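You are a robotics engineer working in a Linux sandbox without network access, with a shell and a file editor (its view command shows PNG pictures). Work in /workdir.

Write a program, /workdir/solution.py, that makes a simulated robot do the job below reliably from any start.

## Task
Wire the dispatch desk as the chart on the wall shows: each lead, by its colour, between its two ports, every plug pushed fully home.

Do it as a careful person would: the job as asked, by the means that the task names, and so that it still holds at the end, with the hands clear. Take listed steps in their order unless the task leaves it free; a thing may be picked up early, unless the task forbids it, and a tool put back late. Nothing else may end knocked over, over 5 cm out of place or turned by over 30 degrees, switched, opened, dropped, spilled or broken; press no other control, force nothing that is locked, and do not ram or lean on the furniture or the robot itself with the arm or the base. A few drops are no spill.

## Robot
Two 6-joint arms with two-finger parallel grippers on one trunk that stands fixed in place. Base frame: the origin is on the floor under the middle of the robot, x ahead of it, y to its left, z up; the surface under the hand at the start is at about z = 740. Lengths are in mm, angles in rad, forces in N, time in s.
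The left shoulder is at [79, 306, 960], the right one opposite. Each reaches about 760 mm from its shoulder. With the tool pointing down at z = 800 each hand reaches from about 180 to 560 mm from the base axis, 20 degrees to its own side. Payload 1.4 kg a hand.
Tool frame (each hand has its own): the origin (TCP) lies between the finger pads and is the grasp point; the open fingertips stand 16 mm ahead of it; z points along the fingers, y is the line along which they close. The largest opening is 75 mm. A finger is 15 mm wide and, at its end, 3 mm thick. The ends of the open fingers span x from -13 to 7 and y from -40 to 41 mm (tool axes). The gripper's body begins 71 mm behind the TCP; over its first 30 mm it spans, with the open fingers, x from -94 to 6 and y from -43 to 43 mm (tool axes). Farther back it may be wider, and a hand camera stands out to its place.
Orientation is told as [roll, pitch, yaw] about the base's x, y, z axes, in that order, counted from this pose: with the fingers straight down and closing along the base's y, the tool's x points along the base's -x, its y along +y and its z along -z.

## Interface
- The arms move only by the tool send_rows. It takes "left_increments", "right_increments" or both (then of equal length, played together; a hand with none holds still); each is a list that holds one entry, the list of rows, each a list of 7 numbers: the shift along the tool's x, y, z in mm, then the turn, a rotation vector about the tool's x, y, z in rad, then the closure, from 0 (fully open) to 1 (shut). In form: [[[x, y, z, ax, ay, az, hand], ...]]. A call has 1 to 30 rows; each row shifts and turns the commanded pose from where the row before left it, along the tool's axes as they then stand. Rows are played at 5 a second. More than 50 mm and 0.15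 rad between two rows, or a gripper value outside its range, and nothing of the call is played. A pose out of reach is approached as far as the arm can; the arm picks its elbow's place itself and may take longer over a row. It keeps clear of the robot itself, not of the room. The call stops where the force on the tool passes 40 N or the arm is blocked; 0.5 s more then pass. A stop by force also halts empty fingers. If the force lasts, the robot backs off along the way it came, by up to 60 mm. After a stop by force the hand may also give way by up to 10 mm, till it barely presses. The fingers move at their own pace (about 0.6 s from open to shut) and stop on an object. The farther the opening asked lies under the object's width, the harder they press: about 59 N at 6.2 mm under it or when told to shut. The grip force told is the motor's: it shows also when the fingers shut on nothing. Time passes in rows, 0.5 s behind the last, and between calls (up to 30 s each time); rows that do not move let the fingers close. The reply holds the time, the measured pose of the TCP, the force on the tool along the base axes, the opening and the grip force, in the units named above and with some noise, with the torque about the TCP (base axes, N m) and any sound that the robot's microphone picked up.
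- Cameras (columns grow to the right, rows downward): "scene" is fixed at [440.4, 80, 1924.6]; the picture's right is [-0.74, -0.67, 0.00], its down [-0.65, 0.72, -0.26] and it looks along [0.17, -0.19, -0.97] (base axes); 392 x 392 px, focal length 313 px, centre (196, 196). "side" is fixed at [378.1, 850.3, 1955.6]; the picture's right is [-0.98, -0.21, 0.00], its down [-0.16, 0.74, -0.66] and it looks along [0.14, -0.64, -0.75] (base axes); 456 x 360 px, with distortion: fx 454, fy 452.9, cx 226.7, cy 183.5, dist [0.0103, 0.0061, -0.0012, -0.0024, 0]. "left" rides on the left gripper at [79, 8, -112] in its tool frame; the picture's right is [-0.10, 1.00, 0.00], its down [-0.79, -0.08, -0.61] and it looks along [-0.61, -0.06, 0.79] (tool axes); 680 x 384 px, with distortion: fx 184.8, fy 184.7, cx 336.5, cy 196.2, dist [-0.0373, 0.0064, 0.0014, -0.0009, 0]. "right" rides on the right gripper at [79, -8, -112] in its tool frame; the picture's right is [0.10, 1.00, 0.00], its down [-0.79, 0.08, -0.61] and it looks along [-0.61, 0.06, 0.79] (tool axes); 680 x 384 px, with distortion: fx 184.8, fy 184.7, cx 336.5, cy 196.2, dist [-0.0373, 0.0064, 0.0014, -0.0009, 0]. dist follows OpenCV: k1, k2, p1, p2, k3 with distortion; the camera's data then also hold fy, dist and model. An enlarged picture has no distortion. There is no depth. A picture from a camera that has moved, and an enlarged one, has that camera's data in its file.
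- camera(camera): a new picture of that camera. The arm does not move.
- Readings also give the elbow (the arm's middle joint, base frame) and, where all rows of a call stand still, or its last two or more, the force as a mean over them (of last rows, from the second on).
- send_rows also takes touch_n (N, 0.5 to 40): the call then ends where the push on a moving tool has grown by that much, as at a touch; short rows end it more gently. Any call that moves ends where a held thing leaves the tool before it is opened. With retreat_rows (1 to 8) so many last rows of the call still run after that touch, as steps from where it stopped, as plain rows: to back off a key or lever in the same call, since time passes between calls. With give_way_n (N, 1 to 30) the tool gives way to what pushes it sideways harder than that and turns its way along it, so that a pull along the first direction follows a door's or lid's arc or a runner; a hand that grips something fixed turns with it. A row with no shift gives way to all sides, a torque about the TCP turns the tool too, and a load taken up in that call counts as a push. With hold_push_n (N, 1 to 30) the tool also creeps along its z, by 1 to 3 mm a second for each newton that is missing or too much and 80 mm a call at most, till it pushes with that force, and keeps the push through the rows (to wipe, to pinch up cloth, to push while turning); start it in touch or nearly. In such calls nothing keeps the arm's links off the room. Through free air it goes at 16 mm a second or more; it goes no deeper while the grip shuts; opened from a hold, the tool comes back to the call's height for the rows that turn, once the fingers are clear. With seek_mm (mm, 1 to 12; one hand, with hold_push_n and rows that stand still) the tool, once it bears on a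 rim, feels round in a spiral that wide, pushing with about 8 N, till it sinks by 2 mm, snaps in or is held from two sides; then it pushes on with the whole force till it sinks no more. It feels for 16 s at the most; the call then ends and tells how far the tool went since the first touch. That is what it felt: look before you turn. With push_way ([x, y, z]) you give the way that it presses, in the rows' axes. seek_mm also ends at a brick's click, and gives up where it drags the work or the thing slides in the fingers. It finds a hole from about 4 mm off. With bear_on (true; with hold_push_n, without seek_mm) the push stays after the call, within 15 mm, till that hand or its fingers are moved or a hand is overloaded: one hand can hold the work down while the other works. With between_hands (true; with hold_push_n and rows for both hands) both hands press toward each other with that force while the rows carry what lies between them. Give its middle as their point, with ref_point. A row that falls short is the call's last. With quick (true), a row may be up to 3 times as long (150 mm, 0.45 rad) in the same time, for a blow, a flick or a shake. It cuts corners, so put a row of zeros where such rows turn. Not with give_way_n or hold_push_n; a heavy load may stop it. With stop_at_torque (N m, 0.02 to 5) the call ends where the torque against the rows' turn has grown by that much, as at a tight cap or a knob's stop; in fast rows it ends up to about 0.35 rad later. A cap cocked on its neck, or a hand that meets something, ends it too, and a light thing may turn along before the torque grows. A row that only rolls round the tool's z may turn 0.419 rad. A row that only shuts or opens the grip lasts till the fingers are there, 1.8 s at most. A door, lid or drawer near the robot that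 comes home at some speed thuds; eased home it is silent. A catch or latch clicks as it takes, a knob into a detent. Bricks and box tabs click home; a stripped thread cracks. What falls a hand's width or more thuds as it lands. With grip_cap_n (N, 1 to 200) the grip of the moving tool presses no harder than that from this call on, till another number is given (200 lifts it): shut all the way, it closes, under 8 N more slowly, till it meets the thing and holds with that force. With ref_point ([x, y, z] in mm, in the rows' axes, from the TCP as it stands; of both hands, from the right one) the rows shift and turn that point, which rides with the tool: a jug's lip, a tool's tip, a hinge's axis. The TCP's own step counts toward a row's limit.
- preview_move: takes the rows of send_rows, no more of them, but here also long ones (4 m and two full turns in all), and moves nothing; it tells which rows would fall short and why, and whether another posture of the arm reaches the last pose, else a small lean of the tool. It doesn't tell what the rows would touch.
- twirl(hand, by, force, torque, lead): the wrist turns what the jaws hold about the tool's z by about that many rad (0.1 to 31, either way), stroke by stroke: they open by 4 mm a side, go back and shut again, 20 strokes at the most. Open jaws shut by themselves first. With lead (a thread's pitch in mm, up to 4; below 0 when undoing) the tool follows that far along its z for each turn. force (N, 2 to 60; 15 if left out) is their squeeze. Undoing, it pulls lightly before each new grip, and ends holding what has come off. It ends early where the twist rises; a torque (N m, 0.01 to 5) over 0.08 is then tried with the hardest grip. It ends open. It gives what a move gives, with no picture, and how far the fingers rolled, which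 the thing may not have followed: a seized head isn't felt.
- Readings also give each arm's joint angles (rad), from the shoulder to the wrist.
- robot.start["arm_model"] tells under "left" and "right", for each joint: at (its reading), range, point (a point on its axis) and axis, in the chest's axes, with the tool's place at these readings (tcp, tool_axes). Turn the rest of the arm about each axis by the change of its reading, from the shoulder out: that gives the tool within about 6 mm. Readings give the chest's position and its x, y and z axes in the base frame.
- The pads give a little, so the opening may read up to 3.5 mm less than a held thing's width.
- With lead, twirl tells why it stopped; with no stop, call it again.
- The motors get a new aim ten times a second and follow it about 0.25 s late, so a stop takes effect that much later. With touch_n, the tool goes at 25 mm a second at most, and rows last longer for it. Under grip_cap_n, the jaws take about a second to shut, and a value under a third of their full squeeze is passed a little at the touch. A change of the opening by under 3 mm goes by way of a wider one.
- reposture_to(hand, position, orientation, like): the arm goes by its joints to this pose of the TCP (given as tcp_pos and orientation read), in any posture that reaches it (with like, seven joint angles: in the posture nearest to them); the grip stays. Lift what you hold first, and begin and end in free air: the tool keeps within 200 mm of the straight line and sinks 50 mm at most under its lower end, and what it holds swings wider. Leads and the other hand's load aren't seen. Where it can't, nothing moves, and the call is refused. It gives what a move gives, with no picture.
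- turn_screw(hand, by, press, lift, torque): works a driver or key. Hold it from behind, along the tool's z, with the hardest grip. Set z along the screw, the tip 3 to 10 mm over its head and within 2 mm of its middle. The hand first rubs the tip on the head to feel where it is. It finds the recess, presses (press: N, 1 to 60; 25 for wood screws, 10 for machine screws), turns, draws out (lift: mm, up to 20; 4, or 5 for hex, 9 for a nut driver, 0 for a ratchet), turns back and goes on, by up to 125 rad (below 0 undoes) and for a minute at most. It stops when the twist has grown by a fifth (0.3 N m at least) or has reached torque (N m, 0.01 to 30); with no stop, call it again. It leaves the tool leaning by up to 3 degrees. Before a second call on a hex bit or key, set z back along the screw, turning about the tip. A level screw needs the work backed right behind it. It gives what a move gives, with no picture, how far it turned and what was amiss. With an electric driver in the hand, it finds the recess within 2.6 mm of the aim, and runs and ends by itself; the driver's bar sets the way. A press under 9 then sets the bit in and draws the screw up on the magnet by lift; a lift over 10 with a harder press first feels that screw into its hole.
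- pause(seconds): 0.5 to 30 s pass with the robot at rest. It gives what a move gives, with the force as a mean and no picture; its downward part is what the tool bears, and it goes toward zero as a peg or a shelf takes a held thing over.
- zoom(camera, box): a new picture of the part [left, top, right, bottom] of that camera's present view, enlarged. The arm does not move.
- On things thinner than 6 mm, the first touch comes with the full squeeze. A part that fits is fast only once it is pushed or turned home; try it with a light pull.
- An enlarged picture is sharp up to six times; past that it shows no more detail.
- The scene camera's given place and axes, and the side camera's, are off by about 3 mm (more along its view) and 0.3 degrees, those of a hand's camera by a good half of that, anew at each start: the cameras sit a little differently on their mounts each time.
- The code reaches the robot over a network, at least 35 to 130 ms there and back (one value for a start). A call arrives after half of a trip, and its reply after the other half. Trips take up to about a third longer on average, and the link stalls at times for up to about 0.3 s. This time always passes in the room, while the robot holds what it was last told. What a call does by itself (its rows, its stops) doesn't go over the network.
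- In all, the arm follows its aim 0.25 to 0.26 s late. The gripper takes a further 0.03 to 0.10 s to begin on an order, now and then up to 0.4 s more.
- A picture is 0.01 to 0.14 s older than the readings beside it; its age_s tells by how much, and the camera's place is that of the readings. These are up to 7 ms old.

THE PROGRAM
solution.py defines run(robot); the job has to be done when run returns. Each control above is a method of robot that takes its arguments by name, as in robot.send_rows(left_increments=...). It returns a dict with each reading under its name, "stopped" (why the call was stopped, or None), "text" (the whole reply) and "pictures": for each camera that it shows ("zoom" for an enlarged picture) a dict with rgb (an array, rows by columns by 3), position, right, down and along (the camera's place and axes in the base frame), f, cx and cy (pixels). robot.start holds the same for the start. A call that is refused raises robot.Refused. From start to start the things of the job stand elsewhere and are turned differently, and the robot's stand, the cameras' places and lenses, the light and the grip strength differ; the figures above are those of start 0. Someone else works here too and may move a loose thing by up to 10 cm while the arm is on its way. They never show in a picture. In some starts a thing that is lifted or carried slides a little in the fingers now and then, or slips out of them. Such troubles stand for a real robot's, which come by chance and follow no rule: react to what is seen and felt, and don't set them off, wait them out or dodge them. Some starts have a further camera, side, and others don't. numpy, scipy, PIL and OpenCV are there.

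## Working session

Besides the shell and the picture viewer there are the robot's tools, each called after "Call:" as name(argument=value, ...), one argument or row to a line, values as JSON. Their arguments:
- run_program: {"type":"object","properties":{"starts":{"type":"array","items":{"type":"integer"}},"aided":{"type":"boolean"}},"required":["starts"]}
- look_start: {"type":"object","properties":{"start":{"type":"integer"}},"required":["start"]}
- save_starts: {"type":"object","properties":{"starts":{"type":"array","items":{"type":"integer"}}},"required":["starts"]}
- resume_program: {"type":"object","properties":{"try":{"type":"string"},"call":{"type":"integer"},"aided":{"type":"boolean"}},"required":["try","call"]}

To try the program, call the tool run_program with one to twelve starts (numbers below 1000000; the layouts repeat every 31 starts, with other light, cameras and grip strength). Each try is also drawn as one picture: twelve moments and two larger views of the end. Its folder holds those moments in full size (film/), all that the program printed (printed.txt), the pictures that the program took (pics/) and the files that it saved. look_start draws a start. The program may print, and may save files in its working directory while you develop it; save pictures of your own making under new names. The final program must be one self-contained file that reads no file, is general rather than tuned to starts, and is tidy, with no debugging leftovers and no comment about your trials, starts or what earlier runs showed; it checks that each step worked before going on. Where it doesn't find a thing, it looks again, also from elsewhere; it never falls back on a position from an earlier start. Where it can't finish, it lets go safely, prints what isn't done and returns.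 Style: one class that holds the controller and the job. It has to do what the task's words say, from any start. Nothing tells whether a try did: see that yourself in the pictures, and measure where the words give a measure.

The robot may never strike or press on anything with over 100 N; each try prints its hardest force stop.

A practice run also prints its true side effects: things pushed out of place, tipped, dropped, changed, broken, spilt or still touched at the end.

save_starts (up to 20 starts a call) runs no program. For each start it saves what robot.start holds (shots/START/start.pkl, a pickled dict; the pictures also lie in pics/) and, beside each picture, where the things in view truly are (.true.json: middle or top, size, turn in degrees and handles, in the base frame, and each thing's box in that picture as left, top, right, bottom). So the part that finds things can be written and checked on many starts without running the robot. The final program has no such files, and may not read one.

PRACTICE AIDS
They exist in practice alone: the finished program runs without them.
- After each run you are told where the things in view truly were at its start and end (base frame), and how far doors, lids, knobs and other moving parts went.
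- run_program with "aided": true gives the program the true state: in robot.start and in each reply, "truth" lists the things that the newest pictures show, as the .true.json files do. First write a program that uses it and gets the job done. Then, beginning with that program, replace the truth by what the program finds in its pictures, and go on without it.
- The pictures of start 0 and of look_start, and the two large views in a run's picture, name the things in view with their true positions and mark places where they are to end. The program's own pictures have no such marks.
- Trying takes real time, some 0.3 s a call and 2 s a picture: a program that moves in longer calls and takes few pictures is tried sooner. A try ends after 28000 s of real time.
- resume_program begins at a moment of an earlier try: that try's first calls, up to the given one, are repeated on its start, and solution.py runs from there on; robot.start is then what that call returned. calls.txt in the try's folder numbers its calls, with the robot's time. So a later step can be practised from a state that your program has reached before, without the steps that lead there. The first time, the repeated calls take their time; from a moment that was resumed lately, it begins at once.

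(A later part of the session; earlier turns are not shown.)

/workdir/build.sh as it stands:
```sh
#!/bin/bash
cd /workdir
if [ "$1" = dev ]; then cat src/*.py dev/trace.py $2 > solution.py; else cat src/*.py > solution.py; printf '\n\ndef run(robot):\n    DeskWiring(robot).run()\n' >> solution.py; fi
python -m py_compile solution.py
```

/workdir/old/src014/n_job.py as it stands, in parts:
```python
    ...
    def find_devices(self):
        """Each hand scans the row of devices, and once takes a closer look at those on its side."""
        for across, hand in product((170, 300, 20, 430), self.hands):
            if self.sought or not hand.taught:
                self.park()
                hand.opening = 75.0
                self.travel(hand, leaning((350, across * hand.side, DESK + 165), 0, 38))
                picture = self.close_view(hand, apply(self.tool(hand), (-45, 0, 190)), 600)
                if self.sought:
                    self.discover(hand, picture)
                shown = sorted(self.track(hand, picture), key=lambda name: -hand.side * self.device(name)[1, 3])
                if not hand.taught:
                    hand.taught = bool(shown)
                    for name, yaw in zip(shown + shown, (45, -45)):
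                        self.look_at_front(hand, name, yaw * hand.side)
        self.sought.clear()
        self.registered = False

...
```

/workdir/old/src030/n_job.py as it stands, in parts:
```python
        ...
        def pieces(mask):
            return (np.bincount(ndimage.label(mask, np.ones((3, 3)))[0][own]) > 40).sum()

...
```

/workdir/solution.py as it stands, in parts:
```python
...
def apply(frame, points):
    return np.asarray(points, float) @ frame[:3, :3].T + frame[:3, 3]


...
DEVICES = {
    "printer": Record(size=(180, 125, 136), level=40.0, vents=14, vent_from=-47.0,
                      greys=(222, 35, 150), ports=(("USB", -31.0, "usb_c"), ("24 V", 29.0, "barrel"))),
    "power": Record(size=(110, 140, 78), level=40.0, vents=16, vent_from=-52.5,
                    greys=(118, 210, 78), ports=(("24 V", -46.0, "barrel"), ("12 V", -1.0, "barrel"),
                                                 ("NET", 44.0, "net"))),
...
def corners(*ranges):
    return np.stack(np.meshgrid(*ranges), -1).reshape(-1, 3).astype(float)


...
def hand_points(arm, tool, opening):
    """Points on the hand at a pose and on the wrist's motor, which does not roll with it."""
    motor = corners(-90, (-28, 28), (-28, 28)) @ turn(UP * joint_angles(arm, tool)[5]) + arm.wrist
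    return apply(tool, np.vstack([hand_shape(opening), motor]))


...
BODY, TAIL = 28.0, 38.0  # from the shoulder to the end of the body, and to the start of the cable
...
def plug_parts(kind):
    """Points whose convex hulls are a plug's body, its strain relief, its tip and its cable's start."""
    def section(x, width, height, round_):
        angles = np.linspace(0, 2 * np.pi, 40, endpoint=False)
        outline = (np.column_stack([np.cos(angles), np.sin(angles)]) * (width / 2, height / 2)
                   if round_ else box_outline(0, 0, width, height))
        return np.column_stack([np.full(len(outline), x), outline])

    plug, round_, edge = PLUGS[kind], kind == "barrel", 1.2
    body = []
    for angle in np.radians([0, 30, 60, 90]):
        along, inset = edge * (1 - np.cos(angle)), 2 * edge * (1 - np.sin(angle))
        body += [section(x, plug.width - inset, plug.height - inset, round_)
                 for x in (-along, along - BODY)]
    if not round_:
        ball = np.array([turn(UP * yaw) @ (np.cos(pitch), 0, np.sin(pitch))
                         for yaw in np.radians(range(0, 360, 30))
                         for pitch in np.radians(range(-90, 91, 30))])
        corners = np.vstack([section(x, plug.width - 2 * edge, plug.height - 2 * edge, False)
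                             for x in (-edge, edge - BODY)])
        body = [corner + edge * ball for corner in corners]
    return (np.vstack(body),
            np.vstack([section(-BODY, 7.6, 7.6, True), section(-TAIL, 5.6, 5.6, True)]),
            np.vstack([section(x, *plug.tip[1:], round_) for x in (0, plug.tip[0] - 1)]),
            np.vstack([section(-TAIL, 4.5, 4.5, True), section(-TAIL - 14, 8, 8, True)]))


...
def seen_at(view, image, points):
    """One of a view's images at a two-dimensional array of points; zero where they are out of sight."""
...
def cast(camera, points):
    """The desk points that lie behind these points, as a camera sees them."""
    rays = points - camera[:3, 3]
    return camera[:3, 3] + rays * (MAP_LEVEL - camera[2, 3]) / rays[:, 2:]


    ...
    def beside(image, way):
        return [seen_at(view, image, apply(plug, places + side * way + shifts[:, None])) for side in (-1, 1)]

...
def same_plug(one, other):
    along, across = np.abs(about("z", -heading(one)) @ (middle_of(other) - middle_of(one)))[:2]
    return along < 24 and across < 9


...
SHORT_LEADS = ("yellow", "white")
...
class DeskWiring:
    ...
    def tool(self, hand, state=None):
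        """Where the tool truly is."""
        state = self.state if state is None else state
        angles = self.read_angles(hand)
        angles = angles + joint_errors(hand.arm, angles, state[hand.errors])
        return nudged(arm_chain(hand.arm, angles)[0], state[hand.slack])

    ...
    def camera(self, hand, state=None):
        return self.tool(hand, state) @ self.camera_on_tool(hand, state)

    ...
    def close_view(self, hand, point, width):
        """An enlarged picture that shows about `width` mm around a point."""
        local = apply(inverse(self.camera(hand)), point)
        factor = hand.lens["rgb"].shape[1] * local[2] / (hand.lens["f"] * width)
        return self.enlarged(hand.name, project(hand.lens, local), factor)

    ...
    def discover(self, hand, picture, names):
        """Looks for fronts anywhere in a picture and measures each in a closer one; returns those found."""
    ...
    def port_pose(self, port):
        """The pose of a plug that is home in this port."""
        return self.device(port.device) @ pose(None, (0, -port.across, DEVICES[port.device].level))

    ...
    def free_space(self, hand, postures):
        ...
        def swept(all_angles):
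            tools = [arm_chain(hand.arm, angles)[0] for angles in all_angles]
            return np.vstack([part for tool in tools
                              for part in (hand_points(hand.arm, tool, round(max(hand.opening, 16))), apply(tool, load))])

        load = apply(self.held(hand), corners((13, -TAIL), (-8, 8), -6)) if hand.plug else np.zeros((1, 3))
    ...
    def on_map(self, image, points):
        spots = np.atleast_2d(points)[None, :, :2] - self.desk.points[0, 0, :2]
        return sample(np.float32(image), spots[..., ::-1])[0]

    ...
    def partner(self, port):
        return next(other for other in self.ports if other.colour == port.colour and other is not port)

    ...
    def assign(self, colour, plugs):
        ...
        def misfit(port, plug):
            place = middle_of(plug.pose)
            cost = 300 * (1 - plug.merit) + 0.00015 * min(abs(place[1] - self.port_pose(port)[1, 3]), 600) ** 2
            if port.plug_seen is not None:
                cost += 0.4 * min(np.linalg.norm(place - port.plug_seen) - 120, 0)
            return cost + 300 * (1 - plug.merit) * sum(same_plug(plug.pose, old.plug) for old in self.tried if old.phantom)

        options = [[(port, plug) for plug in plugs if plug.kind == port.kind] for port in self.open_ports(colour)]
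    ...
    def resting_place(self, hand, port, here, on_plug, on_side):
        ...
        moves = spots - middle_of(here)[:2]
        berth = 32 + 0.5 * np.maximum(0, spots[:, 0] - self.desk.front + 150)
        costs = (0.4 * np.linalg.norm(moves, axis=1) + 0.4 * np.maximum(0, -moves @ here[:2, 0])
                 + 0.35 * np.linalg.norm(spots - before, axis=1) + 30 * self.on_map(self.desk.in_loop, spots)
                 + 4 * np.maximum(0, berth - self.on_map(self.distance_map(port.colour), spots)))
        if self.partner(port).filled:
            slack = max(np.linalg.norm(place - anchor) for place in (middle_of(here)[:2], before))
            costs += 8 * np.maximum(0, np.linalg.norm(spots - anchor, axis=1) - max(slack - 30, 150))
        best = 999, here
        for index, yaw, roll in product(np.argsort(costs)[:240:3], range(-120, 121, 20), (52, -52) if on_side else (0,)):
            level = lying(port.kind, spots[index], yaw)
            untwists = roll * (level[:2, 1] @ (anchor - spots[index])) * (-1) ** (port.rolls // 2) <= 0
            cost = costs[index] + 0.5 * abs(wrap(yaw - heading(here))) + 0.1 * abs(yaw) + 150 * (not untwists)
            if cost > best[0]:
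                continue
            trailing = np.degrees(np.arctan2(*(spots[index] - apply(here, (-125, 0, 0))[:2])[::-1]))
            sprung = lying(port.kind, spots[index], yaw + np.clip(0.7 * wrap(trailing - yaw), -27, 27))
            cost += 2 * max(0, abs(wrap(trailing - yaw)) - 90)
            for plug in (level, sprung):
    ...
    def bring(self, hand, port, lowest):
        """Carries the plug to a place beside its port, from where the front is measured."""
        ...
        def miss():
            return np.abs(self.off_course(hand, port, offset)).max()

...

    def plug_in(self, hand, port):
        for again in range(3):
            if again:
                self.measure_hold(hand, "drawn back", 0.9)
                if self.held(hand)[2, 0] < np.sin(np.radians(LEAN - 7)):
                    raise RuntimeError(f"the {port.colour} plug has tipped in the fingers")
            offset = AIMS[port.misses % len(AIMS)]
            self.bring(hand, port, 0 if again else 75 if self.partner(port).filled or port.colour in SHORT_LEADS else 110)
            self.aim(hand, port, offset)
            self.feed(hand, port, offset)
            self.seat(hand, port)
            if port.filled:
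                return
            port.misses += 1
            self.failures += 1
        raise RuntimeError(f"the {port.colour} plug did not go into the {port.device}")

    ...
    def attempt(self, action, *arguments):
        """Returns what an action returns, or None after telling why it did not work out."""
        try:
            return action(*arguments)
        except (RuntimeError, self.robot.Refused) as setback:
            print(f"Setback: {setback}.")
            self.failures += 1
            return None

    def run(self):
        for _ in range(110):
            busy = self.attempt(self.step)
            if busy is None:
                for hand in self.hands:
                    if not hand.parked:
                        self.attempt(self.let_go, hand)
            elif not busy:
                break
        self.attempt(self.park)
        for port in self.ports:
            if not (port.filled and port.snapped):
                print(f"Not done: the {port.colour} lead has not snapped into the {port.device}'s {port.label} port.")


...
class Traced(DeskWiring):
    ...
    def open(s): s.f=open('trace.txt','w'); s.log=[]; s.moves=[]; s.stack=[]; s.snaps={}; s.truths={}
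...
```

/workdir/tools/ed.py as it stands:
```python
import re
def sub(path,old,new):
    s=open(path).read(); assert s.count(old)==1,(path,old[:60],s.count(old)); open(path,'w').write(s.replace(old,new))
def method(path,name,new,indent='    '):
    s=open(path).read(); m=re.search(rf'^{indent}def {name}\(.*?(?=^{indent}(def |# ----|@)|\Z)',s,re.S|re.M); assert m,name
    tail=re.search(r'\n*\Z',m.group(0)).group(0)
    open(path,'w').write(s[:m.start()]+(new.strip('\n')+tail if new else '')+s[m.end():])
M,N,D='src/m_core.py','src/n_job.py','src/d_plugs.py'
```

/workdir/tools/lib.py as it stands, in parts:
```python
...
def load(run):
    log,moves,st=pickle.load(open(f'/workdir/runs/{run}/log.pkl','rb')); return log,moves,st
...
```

```bash
cd /workdir && cat > /tmp/e.py <<'EOF'
exec(open('tools/ed.py').read())
sub(D,'''        corners = np.vstack([section(x, plug.width - 2 * edge, plug.height - 2 * edge, False)
                             for x in (-edge, edge - BODY)])
        body = [corner + edge * ball for corner in corners]
''','''        core = np.vstack([section(x, plug.width - 2 * edge, plug.height - 2 * edge, False)
                          for x in (-edge, edge - BODY)])
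        body = [corner + edge * ball for corner in core]
''')
sub(N,'''        except (RuntimeError, self.robot.Refused) as setback:''','''        except (RuntimeError, ValueError, LookupError, cv2.error, self.robot.Refused) as setback:''')
sub(N,'''        for port in self.ports:
            if not (port.filled and port.snapped):
                print(f"Not done: the {port.colour} lead has not snapped into the {port.device}'s {port.label} port.")
''','''        missing = [port for port in self.ports if not (port.filled and port.snapped)]
        for port in missing:
            print(f"Not done: the {port.colour} lead has not snapped into the {port.device}'s {port.label} port.")
        if not missing:
            print("Done: every plug has snapped into its port.")
''')
EOF
python3 /tmp/e.py; ./build.sh; awk 'length>120{print FILENAME":"FNR": "length": "$0}' src/*.py; python3 -m pyflakes solution.py 2>&1 | head; python3 - <<'EOF'
import ast,re,collections
src=open('/workdir/solution.py').read(); t=ast.parse(src)
names=collections.Counter(re.findall(r'[A-Za-z_]\w*',src))
for n in ast.walk(t):
    if isinstance(n,ast.FunctionDef):
        if names[n.name]<2: print('unused def',n.name)
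        st={x.id for x in ast.walk(n) if isinstance(x,ast.Name) and isinstance(x.ctx,ast.Store)}|{a.arg for a in n.args.args}
        ld={x.id for x in ast.walk(n) if isinstance(x,ast.Name) and isinstance(x.ctx,ast.Load)}
        if st-ld-{'_'}: print(n.name,st-ld-{'_'})
for n in t.body:
    if isinstance(n,ast.Assign):
        for x in ast.walk(n.targets[0]):
            if isinstance(x,ast.Name) and names[x.id]<2: print('unused const',x.id)
attrs=collections.Counter(x.attr for x in ast.walk(t) if isinstance(x,ast.Attribute) and isinstance(x.ctx,ast.Load))
for x in ast.walk(t):
    if isinstance(x,ast.Attribute) and isinstance(x.ctx,ast.Store) and not attrs[x.attr]: print('attr',x.attr)
    if isinstance(x,ast.Call) and getattr(x.func,'id','')=='Record':
        for k in x.keywords:
            if not attrs[k.arg]: print('field',k.arg)
EOF
```

```text
src/d_plugs.py:348: 123:     scores = np.mean([np.tanh(np.subtract(*(seen_at(view, shade, tip + (places + way * normals) * mirror + shifts[:, None])
src/m_core.py:328: 122:                               for part in (hand_points(hand.arm, tool, round(max(hand.opening, 16))), apply(tool, load))])
src/n_job.py:25: 121:                 unseen -= self.discover(hand, self.close_view(hand, apply(self.tool(hand), (-45, 0, 190)), 600), DEVICES)
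src/n_job.py:96: 123:             lid = np.median(self.on_map(desk.tints, cast(desk.camera, apply(box, corners(35, range(-40, 41), height)))), 0)
src/n_job.py:127: 121:         gaps = {colour: ndimage.distance_transform_edt(labels == 0) for colour, labels in pieces.items() if labels.any()}
src/n_job.py:227: 123:             return cost + 300 * (1 - plug.merit) * sum(same_plug(plug.pose, old.plug) for old in self.tried if old.phantom)
src/n_job.py:346: 121:         for index, yaw, roll in product(np.argsort(costs)[:240:3], range(-120, 121, 20), (52, -52) if on_side else (0,)):
src/n_job.py:640: 123:             view = self.view(helper.name, self.close_view(helper, plug[:3, 3], 130), self.camera(helper), hand.plug.colour)
src/n_job.py:864: 122:             self.bring(hand, port, 0 if again else 75 if self.partner(port).filled or port.colour in SHORT_LEADS else 110)
python3.13: No module named pyflakes
unused def __init__
ramp_to {'self'}
shadows {'self'}
line_of_sight {'self'}
```

```bash
cd /workdir && cat > /tmp/e.py <<'EOF'
exec(open('tools/ed.py').read())
sub(D,'''    scores = np.mean([np.tanh(np.subtract(*(seen_at(view, shade, tip + (places + way * normals) * mirror + shifts[:, None])
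                                            for way in (step, -step)))) for step in (0.35, 0.9)], axis=(0, 2))
''','''    beside = {way: seen_at(view, shade, tip + (places + way * normals) * mirror + shifts[:, None])
              for way in (0.35, -0.35, 0.9, -0.9)}
    scores = np.mean([np.tanh(beside[way] - beside[-way]) for way in beside if way > 0], axis=(0, 2))
''')
sub(M,'''            return np.vstack([part for tool in tools
                              for part in (hand_points(hand.arm, tool, round(max(hand.opening, 16))), apply(tool, load))])
''','''            return np.vstack([hand_points(hand.arm, tool, round(max(hand.opening, 16))) for tool in tools]
                             + [apply(tool, load) for tool in tools])
''')
sub(N,'''                unseen -= self.discover(hand, self.close_view(hand, apply(self.tool(hand), (-45, 0, 190)), 600), DEVICES)
''','''                picture = self.close_view(hand, apply(self.tool(hand), (-45, 0, 190)), 600)
                unseen -= self.discover(hand, picture, DEVICES)
''')
sub(N,'''            lid = np.median(self.on_map(desk.tints, cast(desk.camera, apply(box, corners(35, range(-40, 41), height)))), 0)
''','''            on_lid = cast(desk.camera, apply(box, corners(35, range(-40, 41), height)))
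            lid = np.median(self.on_map(desk.tints, on_lid), 0)
''')
sub(N,'''        gaps = {colour: ndimage.distance_transform_edt(labels == 0) for colour, labels in pieces.items() if labels.any()}
''','''        gaps = {colour: ndimage.distance_transform_edt(labels == 0)
                for colour, labels in pieces.items() if labels.any()}
''')
sub(N,'''            cost = 300 * (1 - plug.merit) + 0.00015 * min(abs(place[1] - self.port_pose(port)[1, 3]), 600) ** 2
            if port.plug_seen is not None:
                cost += 0.4 * min(np.linalg.norm(place - port.plug_seen) - 120, 0)
            return cost + 300 * (1 - plug.merit) * sum(same_plug(plug.pose, old.plug) for old in self.tried if old.phantom)
''','''            refuted = sum(same_plug(plug.pose, old.plug) for old in self.tried if old.phantom)
            cost = 300 * (1 - plug.merit) * (1 + refuted)
            if port.plug_seen is not None:
                cost += 0.4 * min(np.linalg.norm(place - port.plug_seen) - 120, 0)
            return cost + 0.00015 * min(abs(place[1] - self.port_pose(port)[1, 3]), 600) ** 2
''')
sub(N,'''        best = 999, here
        for index, yaw, roll in product(np.argsort(costs)[:240:3], range(-120, 121, 20), (52, -52) if on_side else (0,)):
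''','''        best, rolls = (999, here), (52, -52) if on_side else (0,)
        for index, yaw, roll in product(np.argsort(costs)[:240:3], range(-120, 121, 20), rolls):
''')
sub(N,'''            view = self.view(helper.name, self.close_view(helper, plug[:3, 3], 130), self.camera(helper), hand.plug.colour)
''','''            picture = self.close_view(helper, plug[:3, 3], 130)
            view = self.view(helper.name, picture, self.camera(helper), hand.plug.colour)
''')
sub(N,'''    def plug_in(self, hand, port):
        for again in range(3):
''','''    def plug_in(self, hand, port):
        """Takes the held plug to its port and seats it, aiming a little differently after each miss."""
        lowest = 75 if self.partner(port).filled or port.colour in SHORT_LEADS else 110
        for again in range(3):
''')
sub(N,'''            self.bring(hand, port, 0 if again else 75 if self.partner(port).filled or port.colour in SHORT_LEADS else 110)
''','''            self.bring(hand, port, 0 if again else lowest)
''')
EOF
python3 /tmp/e.py; ./build.sh; awk 'length>120{print FILENAME":"FNR": "length": "$0}' solution.py; rm -rf old/src034; cp -r src old/src034; grep -nE "truth|pickle|open\(" solution.py; tail -30 solution.py; python3 -c "
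import random; random.seed(5)
L=list(range(31)); random.shuffle(L)
S=[31*random.randrange(2000,32000)+l for l in L]; print(S[:12],L[:12]); print(S[12:24],L[12:24]); print(S[24:],L[24:])"
```

```text
        return bool(colour) or self.tighten_plugs()

    def attempt(self, action, *arguments):
        """Returns what an action returns, or None after telling why it did not work out."""
        try:
            return action(*arguments)
        except (RuntimeError, ValueError, LookupError, cv2.error, self.robot.Refused) as setback:
            print(f"Setback: {setback}.")
            self.failures += 1
            return None

    def run(self):
        for _ in range(110):
            busy = self.attempt(self.step)
            if busy is None:
                for hand in self.hands:
                    if not hand.parked:
                        self.attempt(self.let_go, hand)
            elif not busy:
                break
        self.attempt(self.park)
        missing = [port for port in self.ports if not (port.filled and port.snapped)]
        for port in missing:
            print(f"Not done: the {port.colour} lead has not snapped into the {port.device}'s {port.label} port.")
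        if not missing:
            print("Done: every plug has snapped into its port.")


def run(robot):
    DeskWiring(robot).run()
[224103, 835961, 871744, 135069, 202967, 689697, 689209, 513877, 190693, 196341, 63827, 947180] [4, 15, 24, 2, 10, 9, 17, 21, 12, 18, 29, 6]
[67420, 274766, 847849, 280887, 230457, 948202, 231106, 355856, 380601, 264027, 609755, 951968] [26, 13, 30, 27, 3, 5, 1, 7, 14, 0, 16, 20]
[750569, 697615, 270035, 246523, 763553, 261989, 969885] [28, 22, 25, 11, 23, 8, 19]
```

Call:
run_program(
  starts=[224103,835961,871744,135069,202967,689697,689209,513877,190693,196341,63827,947180],
)

```text
start 224103: the program ran to its end; ended at 1153 s after 913 calls; force stops 0; side effects: none; picture: runs/034_start224103/film.png
truly, at the start (base frame, mm): white lead middle [364.0, -45.0, 744.0]; white plug middle [378.0, 98.0, 745.0], turned -13.0 degrees; white plug middle [390.0, -185.0, 747.0], turned -159.0 degrees; red lead middle [343.0, -202.0, 745.0]; red plug middle [445.0, -72.0, 746.0], turned -56.0 degrees; red plug middle [303.0, -370.0, 746.0], turned 175.0 degrees; yellow lead middle [376.0, -160.0, 743.0]; yellow plug middle [376.0, -13.0, 746.0], turned 0.0 degrees; yellow plug middle [376.0, -307.0, 746.0], turned 180.0 degrees; black lead middle [464.0, -134.0, 743.0]; black plug middle [463.0, 51.0, 746.0], turned 0.0 degrees; black plug middle [462.0, -320.0, 746.0], turned 180.0 degrees; green lead middle [315.0, -48.0, 742.0]; green plug middle [360.0, 197.0, 745.0], turned -8.0 degrees; green plug middle [280.0, -294.0, 745.0], turned -176.0 degrees; brown order box left inner wall middle [395.0, -480.0, 741.0], turned to -0.0 degrees (shut 90.0, open 0.0)
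truly, at the end (base frame, mm): white lead middle [425.0, -258.0, 772.0]; white plug middle [506.0, -214.0, 780.0], turned -90.0 degrees; white plug middle [497.0, -317.0, 780.0], turned -92.0 degrees; red lead middle [409.0, 112.0, 760.0]; red plug middle [498.0, 152.0, 780.0], turned -90.0 degrees; red plug middle [506.0, 70.0, 780.0], turned -90.0 degrees; yellow lead middle [426.0, -52.0, 772.0]; yellow plug middle [508.0, -20.0, 780.0], turned -90.0 degrees; yellow plug middle [508.0, -85.0, 780.0], turned -90.0 degrees; black lead middle [417.0, -63.0, 760.0]; black plug middle [506.0, 25.0, 780.0], turned -89.0 degrees; black plug middle [506.0, -129.0, 780.0], turned -88.0 degrees; green lead middle [421.0, 19.0, 768.0]; green plug middle [496.0, 212.0, 780.0], turned -90.0 degrees; green plug middle [506.0, -172.0, 780.0], turned -90.0 degrees; brown order box left front ear middle [326.0, -543.0, 741.0], turned to -0.0 degrees (shut 90.0, open 0.0)
truly, parts that move: brown order box left inner wall turns from 90 (shut) to 0 (open) degrees: -0 at the start, -0 to -0 on the way, -0 at the end; brown order box left front ear turns from 90 (shut) to 0 (open) degrees: -0 at the start, -0 to -0 on the way, -0 at the end
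Done: every plug has snapped into its port.

start 835961: the program ran to its end; ended at 1178 s after 932 calls; force stops 0; side effects: none; picture: runs/034_start835961/film.png
truly, at the start (base frame, mm): white lead middle [292.0, -49.0, 743.0]; white plug middle [281.0, 96.0, 745.0], turned 4.0 degrees; white plug middle [303.0, -193.0, 745.0], turned -176.0 degrees; red lead middle [344.0, -73.0, 743.0]; red plug middle [344.0, 102.0, 746.0], turned 0.0 degrees; red plug middle [346.0, -249.0, 746.0], turned -180.0 degrees; yellow lead middle [376.0, -60.0, 743.0]; yellow plug middle [376.0, 88.0, 746.0], turned 0.0 degrees; yellow plug middle [376.0, -207.0, 746.0], turned -180.0 degrees; black lead middle [436.0, 21.0, 743.0]; black plug middle [451.0, 206.0, 746.0], turned -5.0 degrees; black plug middle [420.0, -164.0, 746.0], turned 175.0 degrees; green lead middle [467.0, -108.0, 743.0]; green plug middle [492.0, 137.0, 746.0], turned -15.0 degrees; green plug middle [474.0, -358.0, 745.0], turned -177.0 degrees; small computer middle [595.0, -50.0, 776.0], turned -90.0 degrees
truly, at the end (base frame, mm): white lead middle [432.0, -162.0, 772.0]; white plug middle [506.0, -114.0, 780.0], turned -90.0 degrees; white plug middle [511.0, -220.0, 780.0], turned -94.0 degrees; red lead middle [402.0, 185.0, 763.0]; red plug middle [484.0, 230.0, 780.0], turned -77.0 degrees; red plug middle [506.0, 170.0, 780.0], turned -89.0 degrees; yellow lead middle [426.0, 47.0, 770.0]; yellow plug middle [508.0, 80.0, 780.0], turned -90.0 degrees; yellow plug middle [508.0, 15.0, 780.0], turned -90.0 degrees; black lead middle [413.0, 49.0, 760.0]; black plug middle [506.0, 125.0, 779.0], turned -90.0 degrees; black plug middle [506.0, -29.0, 780.0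], turned -89.0 degrees; green lead middle [396.0, 100.0, 759.0]; green plug middle [469.0, 289.0, 780.0], turned -77.0 degrees; green plug middle [506.0, -71.0, 780.0], turned -90.0 degrees; brown order box left front ear middle [326.0, -443.0, 741.0], turned to -0.0 degrees (shut 90.0, open 0.0)
truly, parts that move: brown order box left front ear turns from 90 (shut) to 0 (open) degrees: -0 at the start, -0 to -0 on the way, -0 at the end; brown order box left inner wall turns from 90 (shut) to 0 (open) degrees: -0 at the start, -0 to -0 on the way, 0 at the end
Setback: something held the right arm back.
Setback: something held the right arm back.
Done: every plug has snapped into its port.

start 871744: the program ran to its end; ended at 1151 s after 914 calls; force stops 0; side effects: none; picture: runs/034_start871744/film.png
truly, at the start (base frame, mm): white lead middle [252.0, -10.0, 743.0]; white plug middle [239.0, 134.0, 745.0], turned 1.0 degrees; white plug middle [272.0, -153.0, 745.0], turned -174.0 degrees; red lead middle [247.0, -120.0, 744.0]; red plug middle [279.0, 51.0, 746.0], turned -18.0 degrees; red plug middle [234.0, -295.0, 746.0], turned 175.0 degrees; yellow lead middle [326.0, -110.0, 743.0]; yellow plug middle [326.0, 37.0, 746.0], turned 0.0 degrees; yellow plug middle [326.0, -257.0, 746.0], turned 180.0 degrees; black lead middle [358.0, -56.0, 743.0]; black plug middle [354.0, 130.0, 746.0], turned 1.0 degrees; black plug middle [359.0, -241.0, 746.0], turned -179.0 degrees; green lead middle [405.0, -23.0, 742.0]; green plug middle [387.0, 225.0, 745.0], turned 4.0 degrees; green plug middle [423.0, -273.0, 745.0], turned -176.0 degrees; postal scale middle [559.0, -269.0, 780.0], turned -92.0 degrees
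truly, at the end (base frame, mm): white lead middle [383.0, -212.0, 772.0]; white plug middle [456.0, -165.0, 780.0], turned -90.0 degrees; white plug middle [464.0, -266.0, 780.0], turned -91.0 degrees; red lead middle [361.0, 161.0, 762.0]; red plug middle [453.0, 198.0, 779.0], turned -87.0 degrees; red plug middle [456.0, 120.0, 780.0], turned -90.0 degrees; yellow lead middle [376.0, -2.0, 770.0]; yellow plug middle [458.0, 30.0, 780.0], turned -90.0 degrees; yellow plug middle [458.0, -35.0, 780.0], turned -90.0 degrees; black lead middle [363.0, 1.0, 759.0]; black plug middle [456.0, 74.0, 779.0], turned -89.0 degrees; black plug middle [456.0, -79.0, 780.0], turned -89.0 degrees; green lead middle [370.0, 67.0, 765.0]; green plug middle [450.0, 258.0, 780.0], turned -88.0 degrees; green plug middle [456.0, -121.0, 780.0], turned -90.0 degrees; brown order box left front ear middle [276.0, -493.0, 741.0], turned to -0.0 degrees (shut 90.0, open 0.0)
truly, parts that move: brown order box left front ear turns from 90 (shut) to 0 (open) degrees: -0 at the start, -0 to -0 on the way, -0 at the end; brown order box left inner wall turns from 90 (shut) to 0 (open) degrees: -0 at the start, -0 to -0 on the way, -0 at the end
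Done: every plug has snapped into its port.

start 135069: the program ran to its end; ended at 1097 s after 849 calls; force stops 0; side effects: none; picture: runs/034_start135069/film.png
truly, at the start (base frame, mm): white lead middle [255.0, -112.0, 743.0]; white plug middle [259.0, 33.0, 745.0], turned -1.0 degrees; white plug middle [252.0, -256.0, 745.0], turned 179.0 degrees; red lead middle [303.0, -137.0, 743.0]; red plug middle [292.0, 38.0, 746.0], turned 4.0 degrees; red plug middle [315.0, -313.0, 746.0], turned -176.0 degrees; yellow lead middle [326.0, -70.0, 743.0]; yellow plug middle [326.0, 77.0, 746.0], turned 0.0 degrees; yellow plug middle [325.0, -218.0, 746.0], turned 180.0 degrees; black lead middle [356.0, -106.0, 743.0]; black plug middle [363.0, 80.0, 746.0], turned -2.0 degrees; black plug middle [348.0, -291.0, 746.0], turned 178.0 degrees; green lead middle [410.0, -139.0, 742.0]; green plug middle [399.0, 110.0, 745.0], turned 3.0 degrees; green plug middle [421.0, -389.0, 745.0], turned -177.0 degrees; postal scale middle [537.0, -269.0, 780.0], turned -89.0 degrees
truly, at the end (base frame, mm): white lead middle [373.0, -211.0, 772.0]; white plug middle [456.0, -164.0, 780.0], turned -90.0 degrees; white plug middle [441.0, -270.0, 780.0], turned -89.0 degrees; red lead middle [352.0, 134.0, 763.0]; red plug middle [433.0, 185.0, 780.0], turned -72.0 degrees; red plug middle [456.0, 120.0, 780.0], turned -90.0 degrees; yellow lead middle [376.0, -4.0, 771.0]; yellow plug middle [457.0, 30.0, 780.0], turned -90.0 degrees; yellow plug middle [458.0, -35.0, 780.0], turned -90.0 degrees; black lead middle [363.0, -1.0, 760.0]; black plug middle [456.0, 75.0, 780.0], turned -90.0 degrees; black plug middle [456.0, -78.0, 780.0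], turned -90.0 degrees; green lead middle [344.0, 49.0, 758.0]; green plug middle [413.0, 241.0, 780.0], turned -72.0 degrees; green plug middle [456.0, -121.0, 780.0], turned -90.0 degrees; brown order box left front ear middle [276.0, -493.0, 741.0], turned to -0.0 degrees (shut 90.0, open 0.0)
truly, parts that move: brown order box left front ear turns from 90 (shut) to 0 (open) degrees: -0 at the start, -0 to -0 on the way, -0 at the end; brown order box left inner wall turns from 90 (shut) to 0 (open) degrees: -0 at the start, -0 to -0 on the way, -0 at the end
Done: every plug has snapped into its port.

start 202967: the program ran to its end; ended at 1156 s after 899 calls; force stops 0; side effects: none; picture: runs/034_start202967/film.png
truly, at the start (base frame, mm): white lead middle [240.0, -86.0, 743.0]; white plug middle [254.0, 59.0, 745.0], turned -6.0 degrees; white plug middle [226.0, -229.0, 745.0], turned 174.0 degrees; red lead middle [290.0, -215.0, 743.0]; red plug middle [291.0, -40.0, 746.0], turned 0.0 degrees; red plug middle [291.0, -391.0, 746.0], turned 180.0 degrees; yellow lead middle [326.0, -160.0, 743.0]; yellow plug middle [326.0, -13.0, 746.0], turned 0.0 degrees; yellow plug middle [326.0, -307.0, 746.0], turned 180.0 degrees; black lead middle [424.0, -174.0, 744.0]; black plug middle [410.0, 10.0, 746.0], turned 1.0 degrees; black plug middle [460.0, -356.0, 746.0], turned -165.0 degrees; green lead middle [442.0, -165.0, 742.0]; green plug middle [423.0, 80.0, 745.0], turned 4.0 degrees; green plug middle [407.0, -408.0, 745.0], turned 164.0 degrees; brown order box left inner wall middle [345.0, -480.0, 741.0], turned to -0.0 degrees (shut 90.0, open 0.0)
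truly, at the end (base frame, mm): white lead middle [383.0, -259.0, 772.0]; white plug middle [456.0, -214.0, 780.0], turned -90.0 degrees; white plug middle [463.0, -317.0, 780.0], turned -95.0 degrees; red lead middle [374.0, 120.0, 761.0]; red plug middle [475.0, 151.0, 780.0], turned -91.0 degrees; red plug middle [456.0, 70.0, 780.0], turned -90.0 degrees; yellow lead middle [378.0, -44.0, 769.0]; yellow plug middle [457.0, -20.0, 780.0], turned -89.0 degrees; yellow plug middle [458.0, -85.0, 780.0], turned -90.0 degrees; black lead middle [364.0, -59.0, 759.0]; black plug middle [456.0, 25.0, 780.0], turned -90.0 degrees; black plug middle [456.0, -129.0, 780.0], turned -89.0 degrees; green lead middle [390.0, 23.0, 756.0]; green plug middle [475.0, 211.0, 780.0], turned -91.0 degrees; green plug middle [456.0, -171.0, 780.0], turned -90.0 degrees; brown order box left front ear middle [276.0, -543.0, 741.0], turned to -0.0 degrees (shut 90.0, open 0.0)
truly, parts that move: brown order box left inner wall turns from 90 (shut) to 0 (open) degrees: -0 at the start, -0 to -0 on the way, -0 at the end; brown order box left front ear turns from 90 (shut) to 0 (open) degrees: -0 at the start, -0 to -0 on the way, -0 at the end
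Setback: the white plug did not go into the computer.
Done: every plug has snapped into its port.

start 689697: the program ran to its end; ended at 1316 s after 1022 calls; force stops 0; side effects: none; picture: runs/034_start689697/film.png
truly, at the start (base frame, mm): white lead middle [244.0, 8.0, 743.0]; white plug middle [240.0, 154.0, 745.0], turned 1.0 degrees; white plug middle [247.0, -136.0, 745.0], turned -179.0 degrees; red lead middle [352.0, -159.0, 743.0]; red plug middle [412.0, 6.0, 746.0], turned -20.0 degrees; red plug middle [295.0, -326.0, 746.0], turned 162.0 degrees; yellow lead middle [347.0, -100.0, 745.0]; yellow plug middle [326.0, 45.0, 746.0], turned 1.0 degrees; yellow plug middle [391.0, -241.0, 748.0], turned -158.0 degrees; black lead middle [373.0, -99.0, 744.0]; black plug middle [364.0, 86.0, 746.0], turned 1.0 degrees; black plug middle [366.0, -282.0, 746.0], turned 168.0 degrees; green lead middle [428.0, -36.0, 742.0]; green plug middle [430.0, 213.0, 745.0], turned -1.0 degrees; green plug middle [426.0, -287.0, 745.0], turned 179.0 degrees; postal scale middle [538.0, -269.0, 780.0], turned -92.0 degrees
truly, at the end (base frame, mm): white lead middle [373.0, -207.0, 772.0]; white plug middle [456.0, -164.0, 780.0], turned -90.0 degrees; white plug middle [442.0, -265.0, 780.0], turned -92.0 degrees; red lead middle [369.0, 170.0, 763.0]; red plug middle [469.0, 200.0, 780.0], turned -91.0 degrees; red plug middle [456.0, 120.0, 780.0], turned -90.0 degrees; yellow lead middle [378.0, -4.0, 764.0]; yellow plug middle [457.0, 30.0, 779.0], turned -90.0 degrees; yellow plug middle [458.0, -35.0, 780.0], turned -90.0 degrees; black lead middle [363.0, 2.0, 759.0]; black plug middle [456.0, 75.0, 779.0], turned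 -90.0 degrees; black plug middle [456.0, -79.0, 780.0], turned -90.0 degrees; green lead middle [380.0, 70.0, 765.0]; green plug middle [467.0, 260.0, 780.0], turned -90.0 degrees; green plug middle [456.0, -122.0, 780.0], turned -90.0 degrees; brown order box left front ear middle [276.0, -493.0, 741.0], turned to -0.0 degrees (shut 90.0, open 0.0)
truly, parts that move: brown order box left front ear turns from 90 (shut) to 0 (open) degrees: -0 at the start, -0 to -0 on the way, -0 at the end; brown order box left inner wall turns from 90 (shut) to 0 (open) degrees: -0 at the start, -0 to -0 on the way, -0 at the end
Setback: the fingers did not close on the red plug.
Setback: the fingers did not close on the red plug.
Done: every plug has snapped into its port.

start 689209: the program ran to its end; ended at 1237 s after 962 calls; force stops 0; side effects: none; picture: runs/034_start689209/film.png
truly, at the start (base frame, mm): white lead middle [233.0, -15.0, 743.0]; white plug middle [237.0, 130.0, 745.0], turned -2.0 degrees; white plug middle [229.0, -160.0, 745.0], turned 178.0 degrees; red lead middle [287.0, 93.0, 743.0]; red plug middle [292.0, 268.0, 746.0], turned -2.0 degrees; red plug middle [283.0, -83.0, 746.0], turned 178.0 degrees; yellow lead middle [326.0, -10.0, 743.0]; yellow plug middle [326.0, 137.0, 746.0], turned 0.0 degrees; yellow plug middle [326.0, -157.0, 746.0], turned 180.0 degrees; black lead middle [408.0, -8.0, 743.0]; black plug middle [407.0, 178.0, 746.0], turned 0.0 degrees; black plug middle [407.0, -193.0, 746.0], turned -180.0 degrees; green lead middle [364.0, 129.0, 742.0]; green plug middle [350.0, 378.0, 745.0], turned 3.0 degrees; green plug middle [378.0, -121.0, 745.0], turned -177.0 degrees; brown order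 box left inner wall middle [345.0, -330.0, 741.0], turned to -0.0 degrees (shut 90.0, open 0.0)
truly, at the end (base frame, mm): white lead middle [386.0, -111.0, 772.0]; white plug middle [456.0, -65.0, 780.0], turned -90.0 degrees; white plug middle [470.0, -165.0, 780.0], turned -92.0 degrees; red lead middle [352.0, 251.0, 763.0]; red plug middle [434.0, 296.0, 780.0], turned -83.0 degrees; red plug middle [456.0, 220.0, 779.0], turned -89.0 degrees; yellow lead middle [376.0, 98.0, 772.0]; yellow plug middle [458.0, 130.0, 780.0], turned -90.0 degrees; yellow plug middle [458.0, 65.0, 780.0], turned -90.0 degrees; black lead middle [363.0, 102.0, 760.0]; black plug middle [456.0, 175.0, 780.0], turned -90.0 degrees; black plug middle [456.0, 22.0, 780.0], turned -90.0 degrees; green lead middle [357.0, 162.0, 763.0]; green plug middle [426.0, 355.0, 780.0], turned -84.0 degrees; green plug middle [456.0, -21.0, 780.0], turned -90.0 degrees; brown order box front wall middle [274.0, -488.0, 741.0], turned to 0.0 degrees (shut 90.0, open 0.0)
truly, parts that move: brown order box left inner wall turns from 90 (shut) to 0 (open) degrees: -0 at the start, -0 to -0 on the way, -0 at the end; brown order box front wall turns from 90 (shut) to 0 (open) degrees: 0 at the start, 0 to 0 on the way, 0 at the end; brown order box left front ear turns from 90 (shut) to 0 (open) degrees: -0 at the start, -0 to -0 on the way, -0 at the end
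Setback: the white plug has tipped in the fingers.
Done: every plug has snapped into its port.

start 513877: the program ran to its end; ended at 1086 s after 875 calls; force stops 0; side effects: none; picture: runs/034_start513877/film.png
truly, at the start (base frame, mm): white lead middle [247.0, -189.0, 744.0]; white plug middle [259.0, -44.0, 745.0], turned -7.0 degrees; white plug middle [240.0, -333.0, 745.0], turned 177.0 degrees; red lead middle [254.0, -146.0, 743.0]; red plug middle [239.0, 28.0, 746.0], turned -1.0 degrees; red plug middle [276.0, -320.0, 746.0], turned -174.0 degrees; yellow lead middle [326.0, -160.0, 743.0]; yellow plug middle [326.0, -13.0, 746.0], turned 0.0 degrees; yellow plug middle [326.0, -307.0, 746.0], turned 180.0 degrees; black lead middle [394.0, -59.0, 743.0]; black plug middle [358.0, 123.0, 746.0], turned 10.0 degrees; black plug middle [448.0, -237.0, 746.0], turned -158.0 degrees; green lead middle [408.0, -138.0, 743.0]; green plug middle [395.0, 111.0, 745.0], turned 3.0 degrees; green plug middle [421.0, -388.0, 745.0], turned -176.0 degrees; postal scale middle [550.0, -315.0, 780.0], turned -90.0 degrees
truly, at the end (base frame, mm): white lead middle [379.0, -261.0, 772.0]; white plug middle [457.0, -215.0, 780.0], turned -89.0 degrees; white plug middle [454.0, -315.0, 780.0], turned -90.0 degrees; red lead middle [373.0, 124.0, 760.0]; red plug middle [472.0, 153.0, 780.0], turned -95.0 degrees; red plug middle [456.0, 70.0, 779.0], turned -90.0 degrees; yellow lead middle [377.0, -54.0, 771.0]; yellow plug middle [457.0, -20.0, 780.0], turned -89.0 degrees; yellow plug middle [458.0, -86.0, 780.0], turned -89.0 degrees; black lead middle [363.0, -49.0, 761.0]; black plug middle [456.0, 25.0, 780.0],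 turned -91.0 degrees; black plug middle [457.0, -130.0, 780.0], turned -89.0 degrees; green lead middle [393.0, 23.0, 758.0]; green plug middle [475.0, 213.0, 780.0], turned -94.0 degrees; green plug middle [457.0, -173.0, 780.0], turned -90.0 degrees; brown order box left front ear middle [276.0, -543.0, 741.0], turned to -0.0 degrees (shut 90.0, open 0.0)
truly, parts that move: brown order box left front ear turns from 90 (shut) to 0 (open) degrees: -0 at the start, -0 to -0 on the way, -0 at the end; brown order box left inner wall turns from 90 (shut) to 0 (open) degrees: -0 at the start, -0 to -0 on the way, -0 at the end
Done: every plug has snapped into its port.

start 190693: the program ran to its end; ended at 1490 s after 1009 calls; force stops 0; side effects: none; picture: runs/034_start190693/film.png
truly, at the start (base frame, mm): white lead middle [294.0, -108.0, 743.0]; white plug middle [302.0, 37.0, 745.0], turned -4.0 degrees; white plug middle [285.0, -253.0, 745.0], turned 175.0 degrees; red lead middle [278.0, -12.0, 743.0]; red plug middle [277.0, 164.0, 746.0], turned 1.0 degrees; red plug middle [280.0, -188.0, 746.0], turned 180.0 degrees; yellow lead middle [480.0, -107.0, 744.0]; yellow plug middle [490.0, 40.0, 746.0], turned -2.0 degrees; yellow plug middle [461.0, -253.0, 747.0], turned 171.0 degrees; black lead middle [361.0, 8.0, 743.0]; black plug middle [314.0, 188.0, 746.0], turned 15.0 degrees; black plug middle [407.0, -172.0, 746.0], turned -166.0 degrees; green lead middle [467.0, -95.0, 742.0]; green plug middle [457.0, 154.0, 745.0], turned 2.0 degrees; green plug middle [478.0, -345.0, 745.0], turned -178.0 degrees; brown order box left inner wall middle [395.0, -380.0, 741.0], turned to -0.0 degrees (shut 90.0, open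 0.0)
truly, at the end (base frame, mm): white lead middle [436.0, -163.0, 772.0]; white plug middle [505.0, -115.0, 780.0], turned -89.0 degrees; white plug middle [519.0, -219.0, 780.0], turned -92.0 degrees; red lead middle [422.0, 214.0, 761.0]; red plug middle [523.0, 249.0, 780.0], turned -84.0 degrees; red plug middle [506.0, 170.0, 780.0], turned -90.0 degrees; yellow lead middle [426.0, 48.0, 770.0]; yellow plug middle [508.0, 80.0, 780.0], turned -90.0 degrees; yellow plug middle [508.0, 15.0, 780.0], turned -90.0 degrees; black lead middle [413.0, 47.0, 760.0]; black plug middle [506.0, 125.0, 780.0], turned -91.0 degrees; black plug middle [506.0, -28.0, 780.0], turned -90.0 degrees; green lead middle [431.0, 117.0, 757.0]; green plug middle [515.0, 309.0, 780.0], turned -84.0 degrees; green plug middle [506.0, -71.0, 780.0], turned -90.0 degrees; brown order box left front ear middle [326.0, -443.0, 741.0], turned to -0.0 degrees (shut 90.0, open 0.0)
truly, parts that move: brown order box left inner wall turns from 90 (shut) to 0 (open) degrees: -0 at the start, -0 to -0 on the way, -0 at the end; brown order box left front ear turns from 90 (shut) to 0 (open) degrees: -0 at the start, -0 to -0 on the way, -0 at the end
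Setback: the black plug does not lie as it was seen.
Done: every plug has snapped into its port.

start 196341: the program ran to its end; ended at 1143 s after 937 calls; force stops 0; side effects: none; picture: runs/034_start196341/film.png
truly, at the start (base frame, mm): white lead middle [244.0, -50.0, 743.0]; white plug middle [248.0, 96.0, 745.0], turned 0.0 degrees; white plug middle [230.0, -193.0, 745.0], turned 173.0 degrees; red lead middle [284.0, 46.0, 743.0]; red plug middle [269.0, 221.0, 746.0], turned 5.0 degrees; red plug middle [296.0, -130.0, 746.0], turned -176.0 degrees; yellow lead middle [412.0, 27.0, 743.0]; yellow plug middle [417.0, 174.0, 746.0], turned -2.0 degrees; yellow plug middle [407.0, -121.0, 746.0], turned 178.0 degrees; black lead middle [342.0, 13.0, 743.0]; black plug middle [342.0, 199.0, 746.0], turned 0.0 degrees; black plug middle [340.0, -172.0, 746.0], turned 180.0 degrees; green lead middle [371.0, 20.0, 742.0]; green plug middle [353.0, 268.0, 745.0], turned 4.0 degrees; green plug middle [390.0, -230.0, 745.0], turned -176.0 degrees; postal scale middle [517.0, -170.0, 780.0], turned -92.0 degrees
truly, at the end (base frame, mm): white lead middle [364.0, -104.0, 771.0]; white plug middle [456.0, -65.0, 780.0], turned -90.0 degrees; white plug middle [421.0, -167.0, 780.0], turned -91.0 degrees; red lead middle [354.0, 242.0, 764.0]; red plug middle [437.0, 291.0, 780.0], turned -76.0 degrees; red plug middle [456.0, 220.0, 780.0], turned -90.0 degrees; yellow lead middle [377.0, 95.0, 769.0]; yellow plug middle [458.0, 130.0, 780.0], turned -90.0 degrees; yellow plug middle [458.0, 64.0, 780.0], turned -90.0 degrees; black lead middle [363.0, 102.0, 760.0]; black plug middle [456.0, 175.0, 780.0], turned -91.0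 degrees; black plug middle [456.0, 22.0, 780.0], turned -90.0 degrees; green lead middle [350.0, 155.0, 761.0]; green plug middle [422.0, 349.0, 780.0], turned -76.0 degrees; green plug middle [456.0, -21.0, 780.0], turned -90.0 degrees; brown order box front wall middle [274.0, -488.0, 741.0], turned to 0.0 degrees (shut 90.0, open 0.0)
truly, parts that move: brown order box front wall turns from 90 (shut) to 0 (open) degrees: 0 at the start, 0 to 0 on the way, 0 at the end; brown order box left inner wall turns from 90 (shut) to 0 (open) degrees: -0 at the start, -0 to -0 on the way, -0 at the end; brown order box left front ear turns from 90 (shut) to 0 (open) degrees: -0 at the start, -0 to -0 on the way, -0 at the end
Done: every plug has snapped into its port.

start 63827: the program ran to its end; ended at 1336 s after 1029 calls; force stops 0; side effects: none; picture: runs/034_start63827/film.png
truly, at the start (base frame, mm): white lead middle [250.0, -77.0, 743.0]; white plug middle [243.0, 68.0, 745.0], turned 5.0 degrees; white plug middle [248.0, -221.0, 745.0], turned 177.0 degrees; red lead middle [286.0, -9.0, 743.0]; red plug middle [269.0, 166.0, 746.0], turned 10.0 degrees; red plug middle [291.0, -184.0, 746.0], turned -177.0 degrees; yellow lead middle [326.0, -60.0, 743.0]; yellow plug middle [326.0, 88.0, 746.0], turned 0.0 degrees; yellow plug middle [326.0, -207.0, 746.0], turned -180.0 degrees; black lead middle [412.0, 27.0, 744.0]; black plug middle [354.0, 203.0, 746.0], turned 13.0 degrees; black plug middle [464.0, -150.0, 746.0], turned -167.0 degrees; green lead middle [414.0, -104.0, 742.0]; green plug middle [399.0, 144.0, 745.0], turned 7.0 degrees; green plug middle [435.0, -353.0, 745.0], turned -176.0 degrees; brown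 order box left inner wall middle [345.0, -380.0, 741.0], turned to -0.0 degrees (shut 90.0, open 0.0)
truly, at the end (base frame, mm): white lead middle [385.0, -165.0, 772.0]; white plug middle [456.0, -115.0, 780.0], turned -90.0 degrees; white plug middle [466.0, -220.0, 780.0], turned -89.0 degrees; red lead middle [355.0, 203.0, 763.0]; red plug middle [442.0, 242.0, 780.0], turned -88.0 degrees; red plug middle [456.0, 170.0, 780.0], turned -90.0 degrees; yellow lead middle [376.0, 48.0, 770.0]; yellow plug middle [457.0, 80.0, 780.0], turned -90.0 degrees; yellow plug middle [458.0, 15.0, 780.0], turned -90.0 degrees; black lead middle [364.0, 53.0, 762.0]; black plug middle [456.0, 125.0, 780.0], turned -90.0 degrees; black plug middle [456.0, -28.0, 780.0], turned -89.0 degrees; green lead middle [360.0, 113.0, 764.0]; green plug middle [438.0, 301.0, 780.0], turned -87.0 degrees; green plug middle [456.0, -71.0, 780.0], turned -90.0 degrees; brown order box left front ear middle [276.0, -443.0, 741.0], turned to -0.0 degrees (shut 90.0, open 0.0)
truly, parts that move: brown order box left inner wall turns from 90 (shut) to 0 (open) degrees: -0 at the start, -0 to -0 on the way, -0 at the end; brown order box left front ear turns from 90 (shut) to 0 (open) degrees: -0 at the start, -0 to -0 on the way, -0 at the end
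Setback: the white plug has slid in the fingers.
Done: every plug has snapped into its port.

start 947180: the program ran to its end; ended at 1232 s after 930 calls; force stops 0; side effects: none; picture: runs/034_start947180/film.png
truly, at the start (base frame, mm): white lead middle [240.0, -80.0, 743.0]; white plug middle [242.0, 66.0, 745.0], turned -1.0 degrees; white plug middle [239.0, -224.0, 745.0], turned 179.0 degrees; red lead middle [393.0, -74.0, 744.0]; red plug middle [356.0, 96.0, 746.0], turned 4.0 degrees; red plug middle [459.0, -237.0, 746.0], turned -153.0 degrees; yellow lead middle [326.0, -160.0, 743.0]; yellow plug middle [325.0, -13.0, 746.0], turned 2.0 degrees; yellow plug middle [326.0, -307.0, 746.0], turned 180.0 degrees; black lead middle [363.0, -179.0, 743.0]; black plug middle [338.0, 5.0, 746.0], turned 14.0 degrees; black plug middle [367.0, -364.0, 746.0], turned -180.0 degrees; green lead middle [419.0, -213.0, 742.0]; green plug middle [406.0, 36.0, 745.0], turned 3.0 degrees; green plug middle [429.0, -463.0, 745.0], turned -177.0 degrees; brown order box left inner wall middle [345.0, -480.0, 741.0], turned to -0.0 degrees (shut 90.0, open 0.0)
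truly, at the end (base frame, mm): white lead middle [373.0, -260.0, 774.0]; white plug middle [456.0, -214.0, 780.0], turned -90.0 degrees; white plug middle [442.0, -320.0, 780.0], turned -92.0 degrees; red lead middle [361.0, 76.0, 760.0]; red plug middle [444.0, 136.0, 780.0], turned -73.0 degrees; red plug middle [456.0, 70.0, 780.0], turned -89.0 degrees; yellow lead middle [376.0, -48.0, 770.0]; yellow plug middle [458.0, -20.0, 780.0], turned -90.0 degrees; yellow plug middle [458.0, -85.0, 780.0], turned -90.0 degrees; black lead middle [363.0, -52.0, 760.0]; black plug middle [456.0, 25.0, 779.0], turned -89.0 degrees; black plug middle [456.0, -129.0, 780.0], turned -89.0 degrees; green lead middle [349.0, 1.0, 758.0]; green plug middle [424.0, 192.0, 780.0], turned -71.0 degrees; green plug middle [456.0, -171.0, 780.0], turned -90.0 degrees; brown order box left front ear middle [276.0, -543.0, 741.0], turned to -0.0 degrees (shut 90.0, open 0.0)
truly, parts that move: brown order box left inner wall turns from 90 (shut) to 0 (open) degrees: -0 at the start, -0 to -0 on the way, -0 at the end; brown order box left front ear turns from 90 (shut) to 0 (open) degrees: -0 at the start, -0 to -0 on the way, -0 at the end
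Done: every plug has snapped into its port.
```

```bash
cd /workdir; cp solution.py old/solution034.py; ls runs/034_start224103 runs/034_start224103/film; ls runs/034_start224103/pics | wc -l; ls runs/034_start224103/pics | tail -4; cat runs/034_start224103/printed.txt; ls shots/4 shots/4/pics; python3 -c "
import json,glob
for f in glob.glob('shots/4/pics/*scene*.true.json'):
    for t in json.load(open(f)):
        if any(k in t['name'] for k in ('printer','scale','power','computer')): print(t)
"
```

```text
runs/034_start224103:
calls.txt
film
film.png
pics
printed.txt
solution.py

runs/034_start224103/film:
00_0s.png
01_46s.png
02_89s.png
03_134s.png
04_188s.png
05_268s.png
06_411s.png
07_569s.png
08_749s.png
09_880s.png
10_1027s.png
11_1153s.png
256
969_zoom.json
969_zoom.png
970_zoom.json
970_zoom.png
Done: every plug has snapped into its port.
shots/4:
pics
start.pkl

shots/4/pics:
000_left.json
000_left.png
000_left.true.json
000_right.json
000_right.png
000_right.true.json
000_scene.json
000_scene.png
000_scene.true.json
000_side.json
000_side.png
000_side.true.jsonTraceback (most recent call last):
  File "<string>", line 5, in <module>
    if any(k in t['name'] for k in ('printer','scale','power','computer')): print(t)
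       ~~~^^^^^^^^^^^^^^^^^^^^^^^^^^^^^^^^^^^^^^^^^^^^^^^^^^^^^^^^^^^^^^^^
  File "<string>", line 5, in <genexpr>
    if any(k in t['name'] for k in ('printer','scale','power','computer')): print(t)
                ~^^^^^^^^
TypeError: string indices must be integers, not 'str'
```

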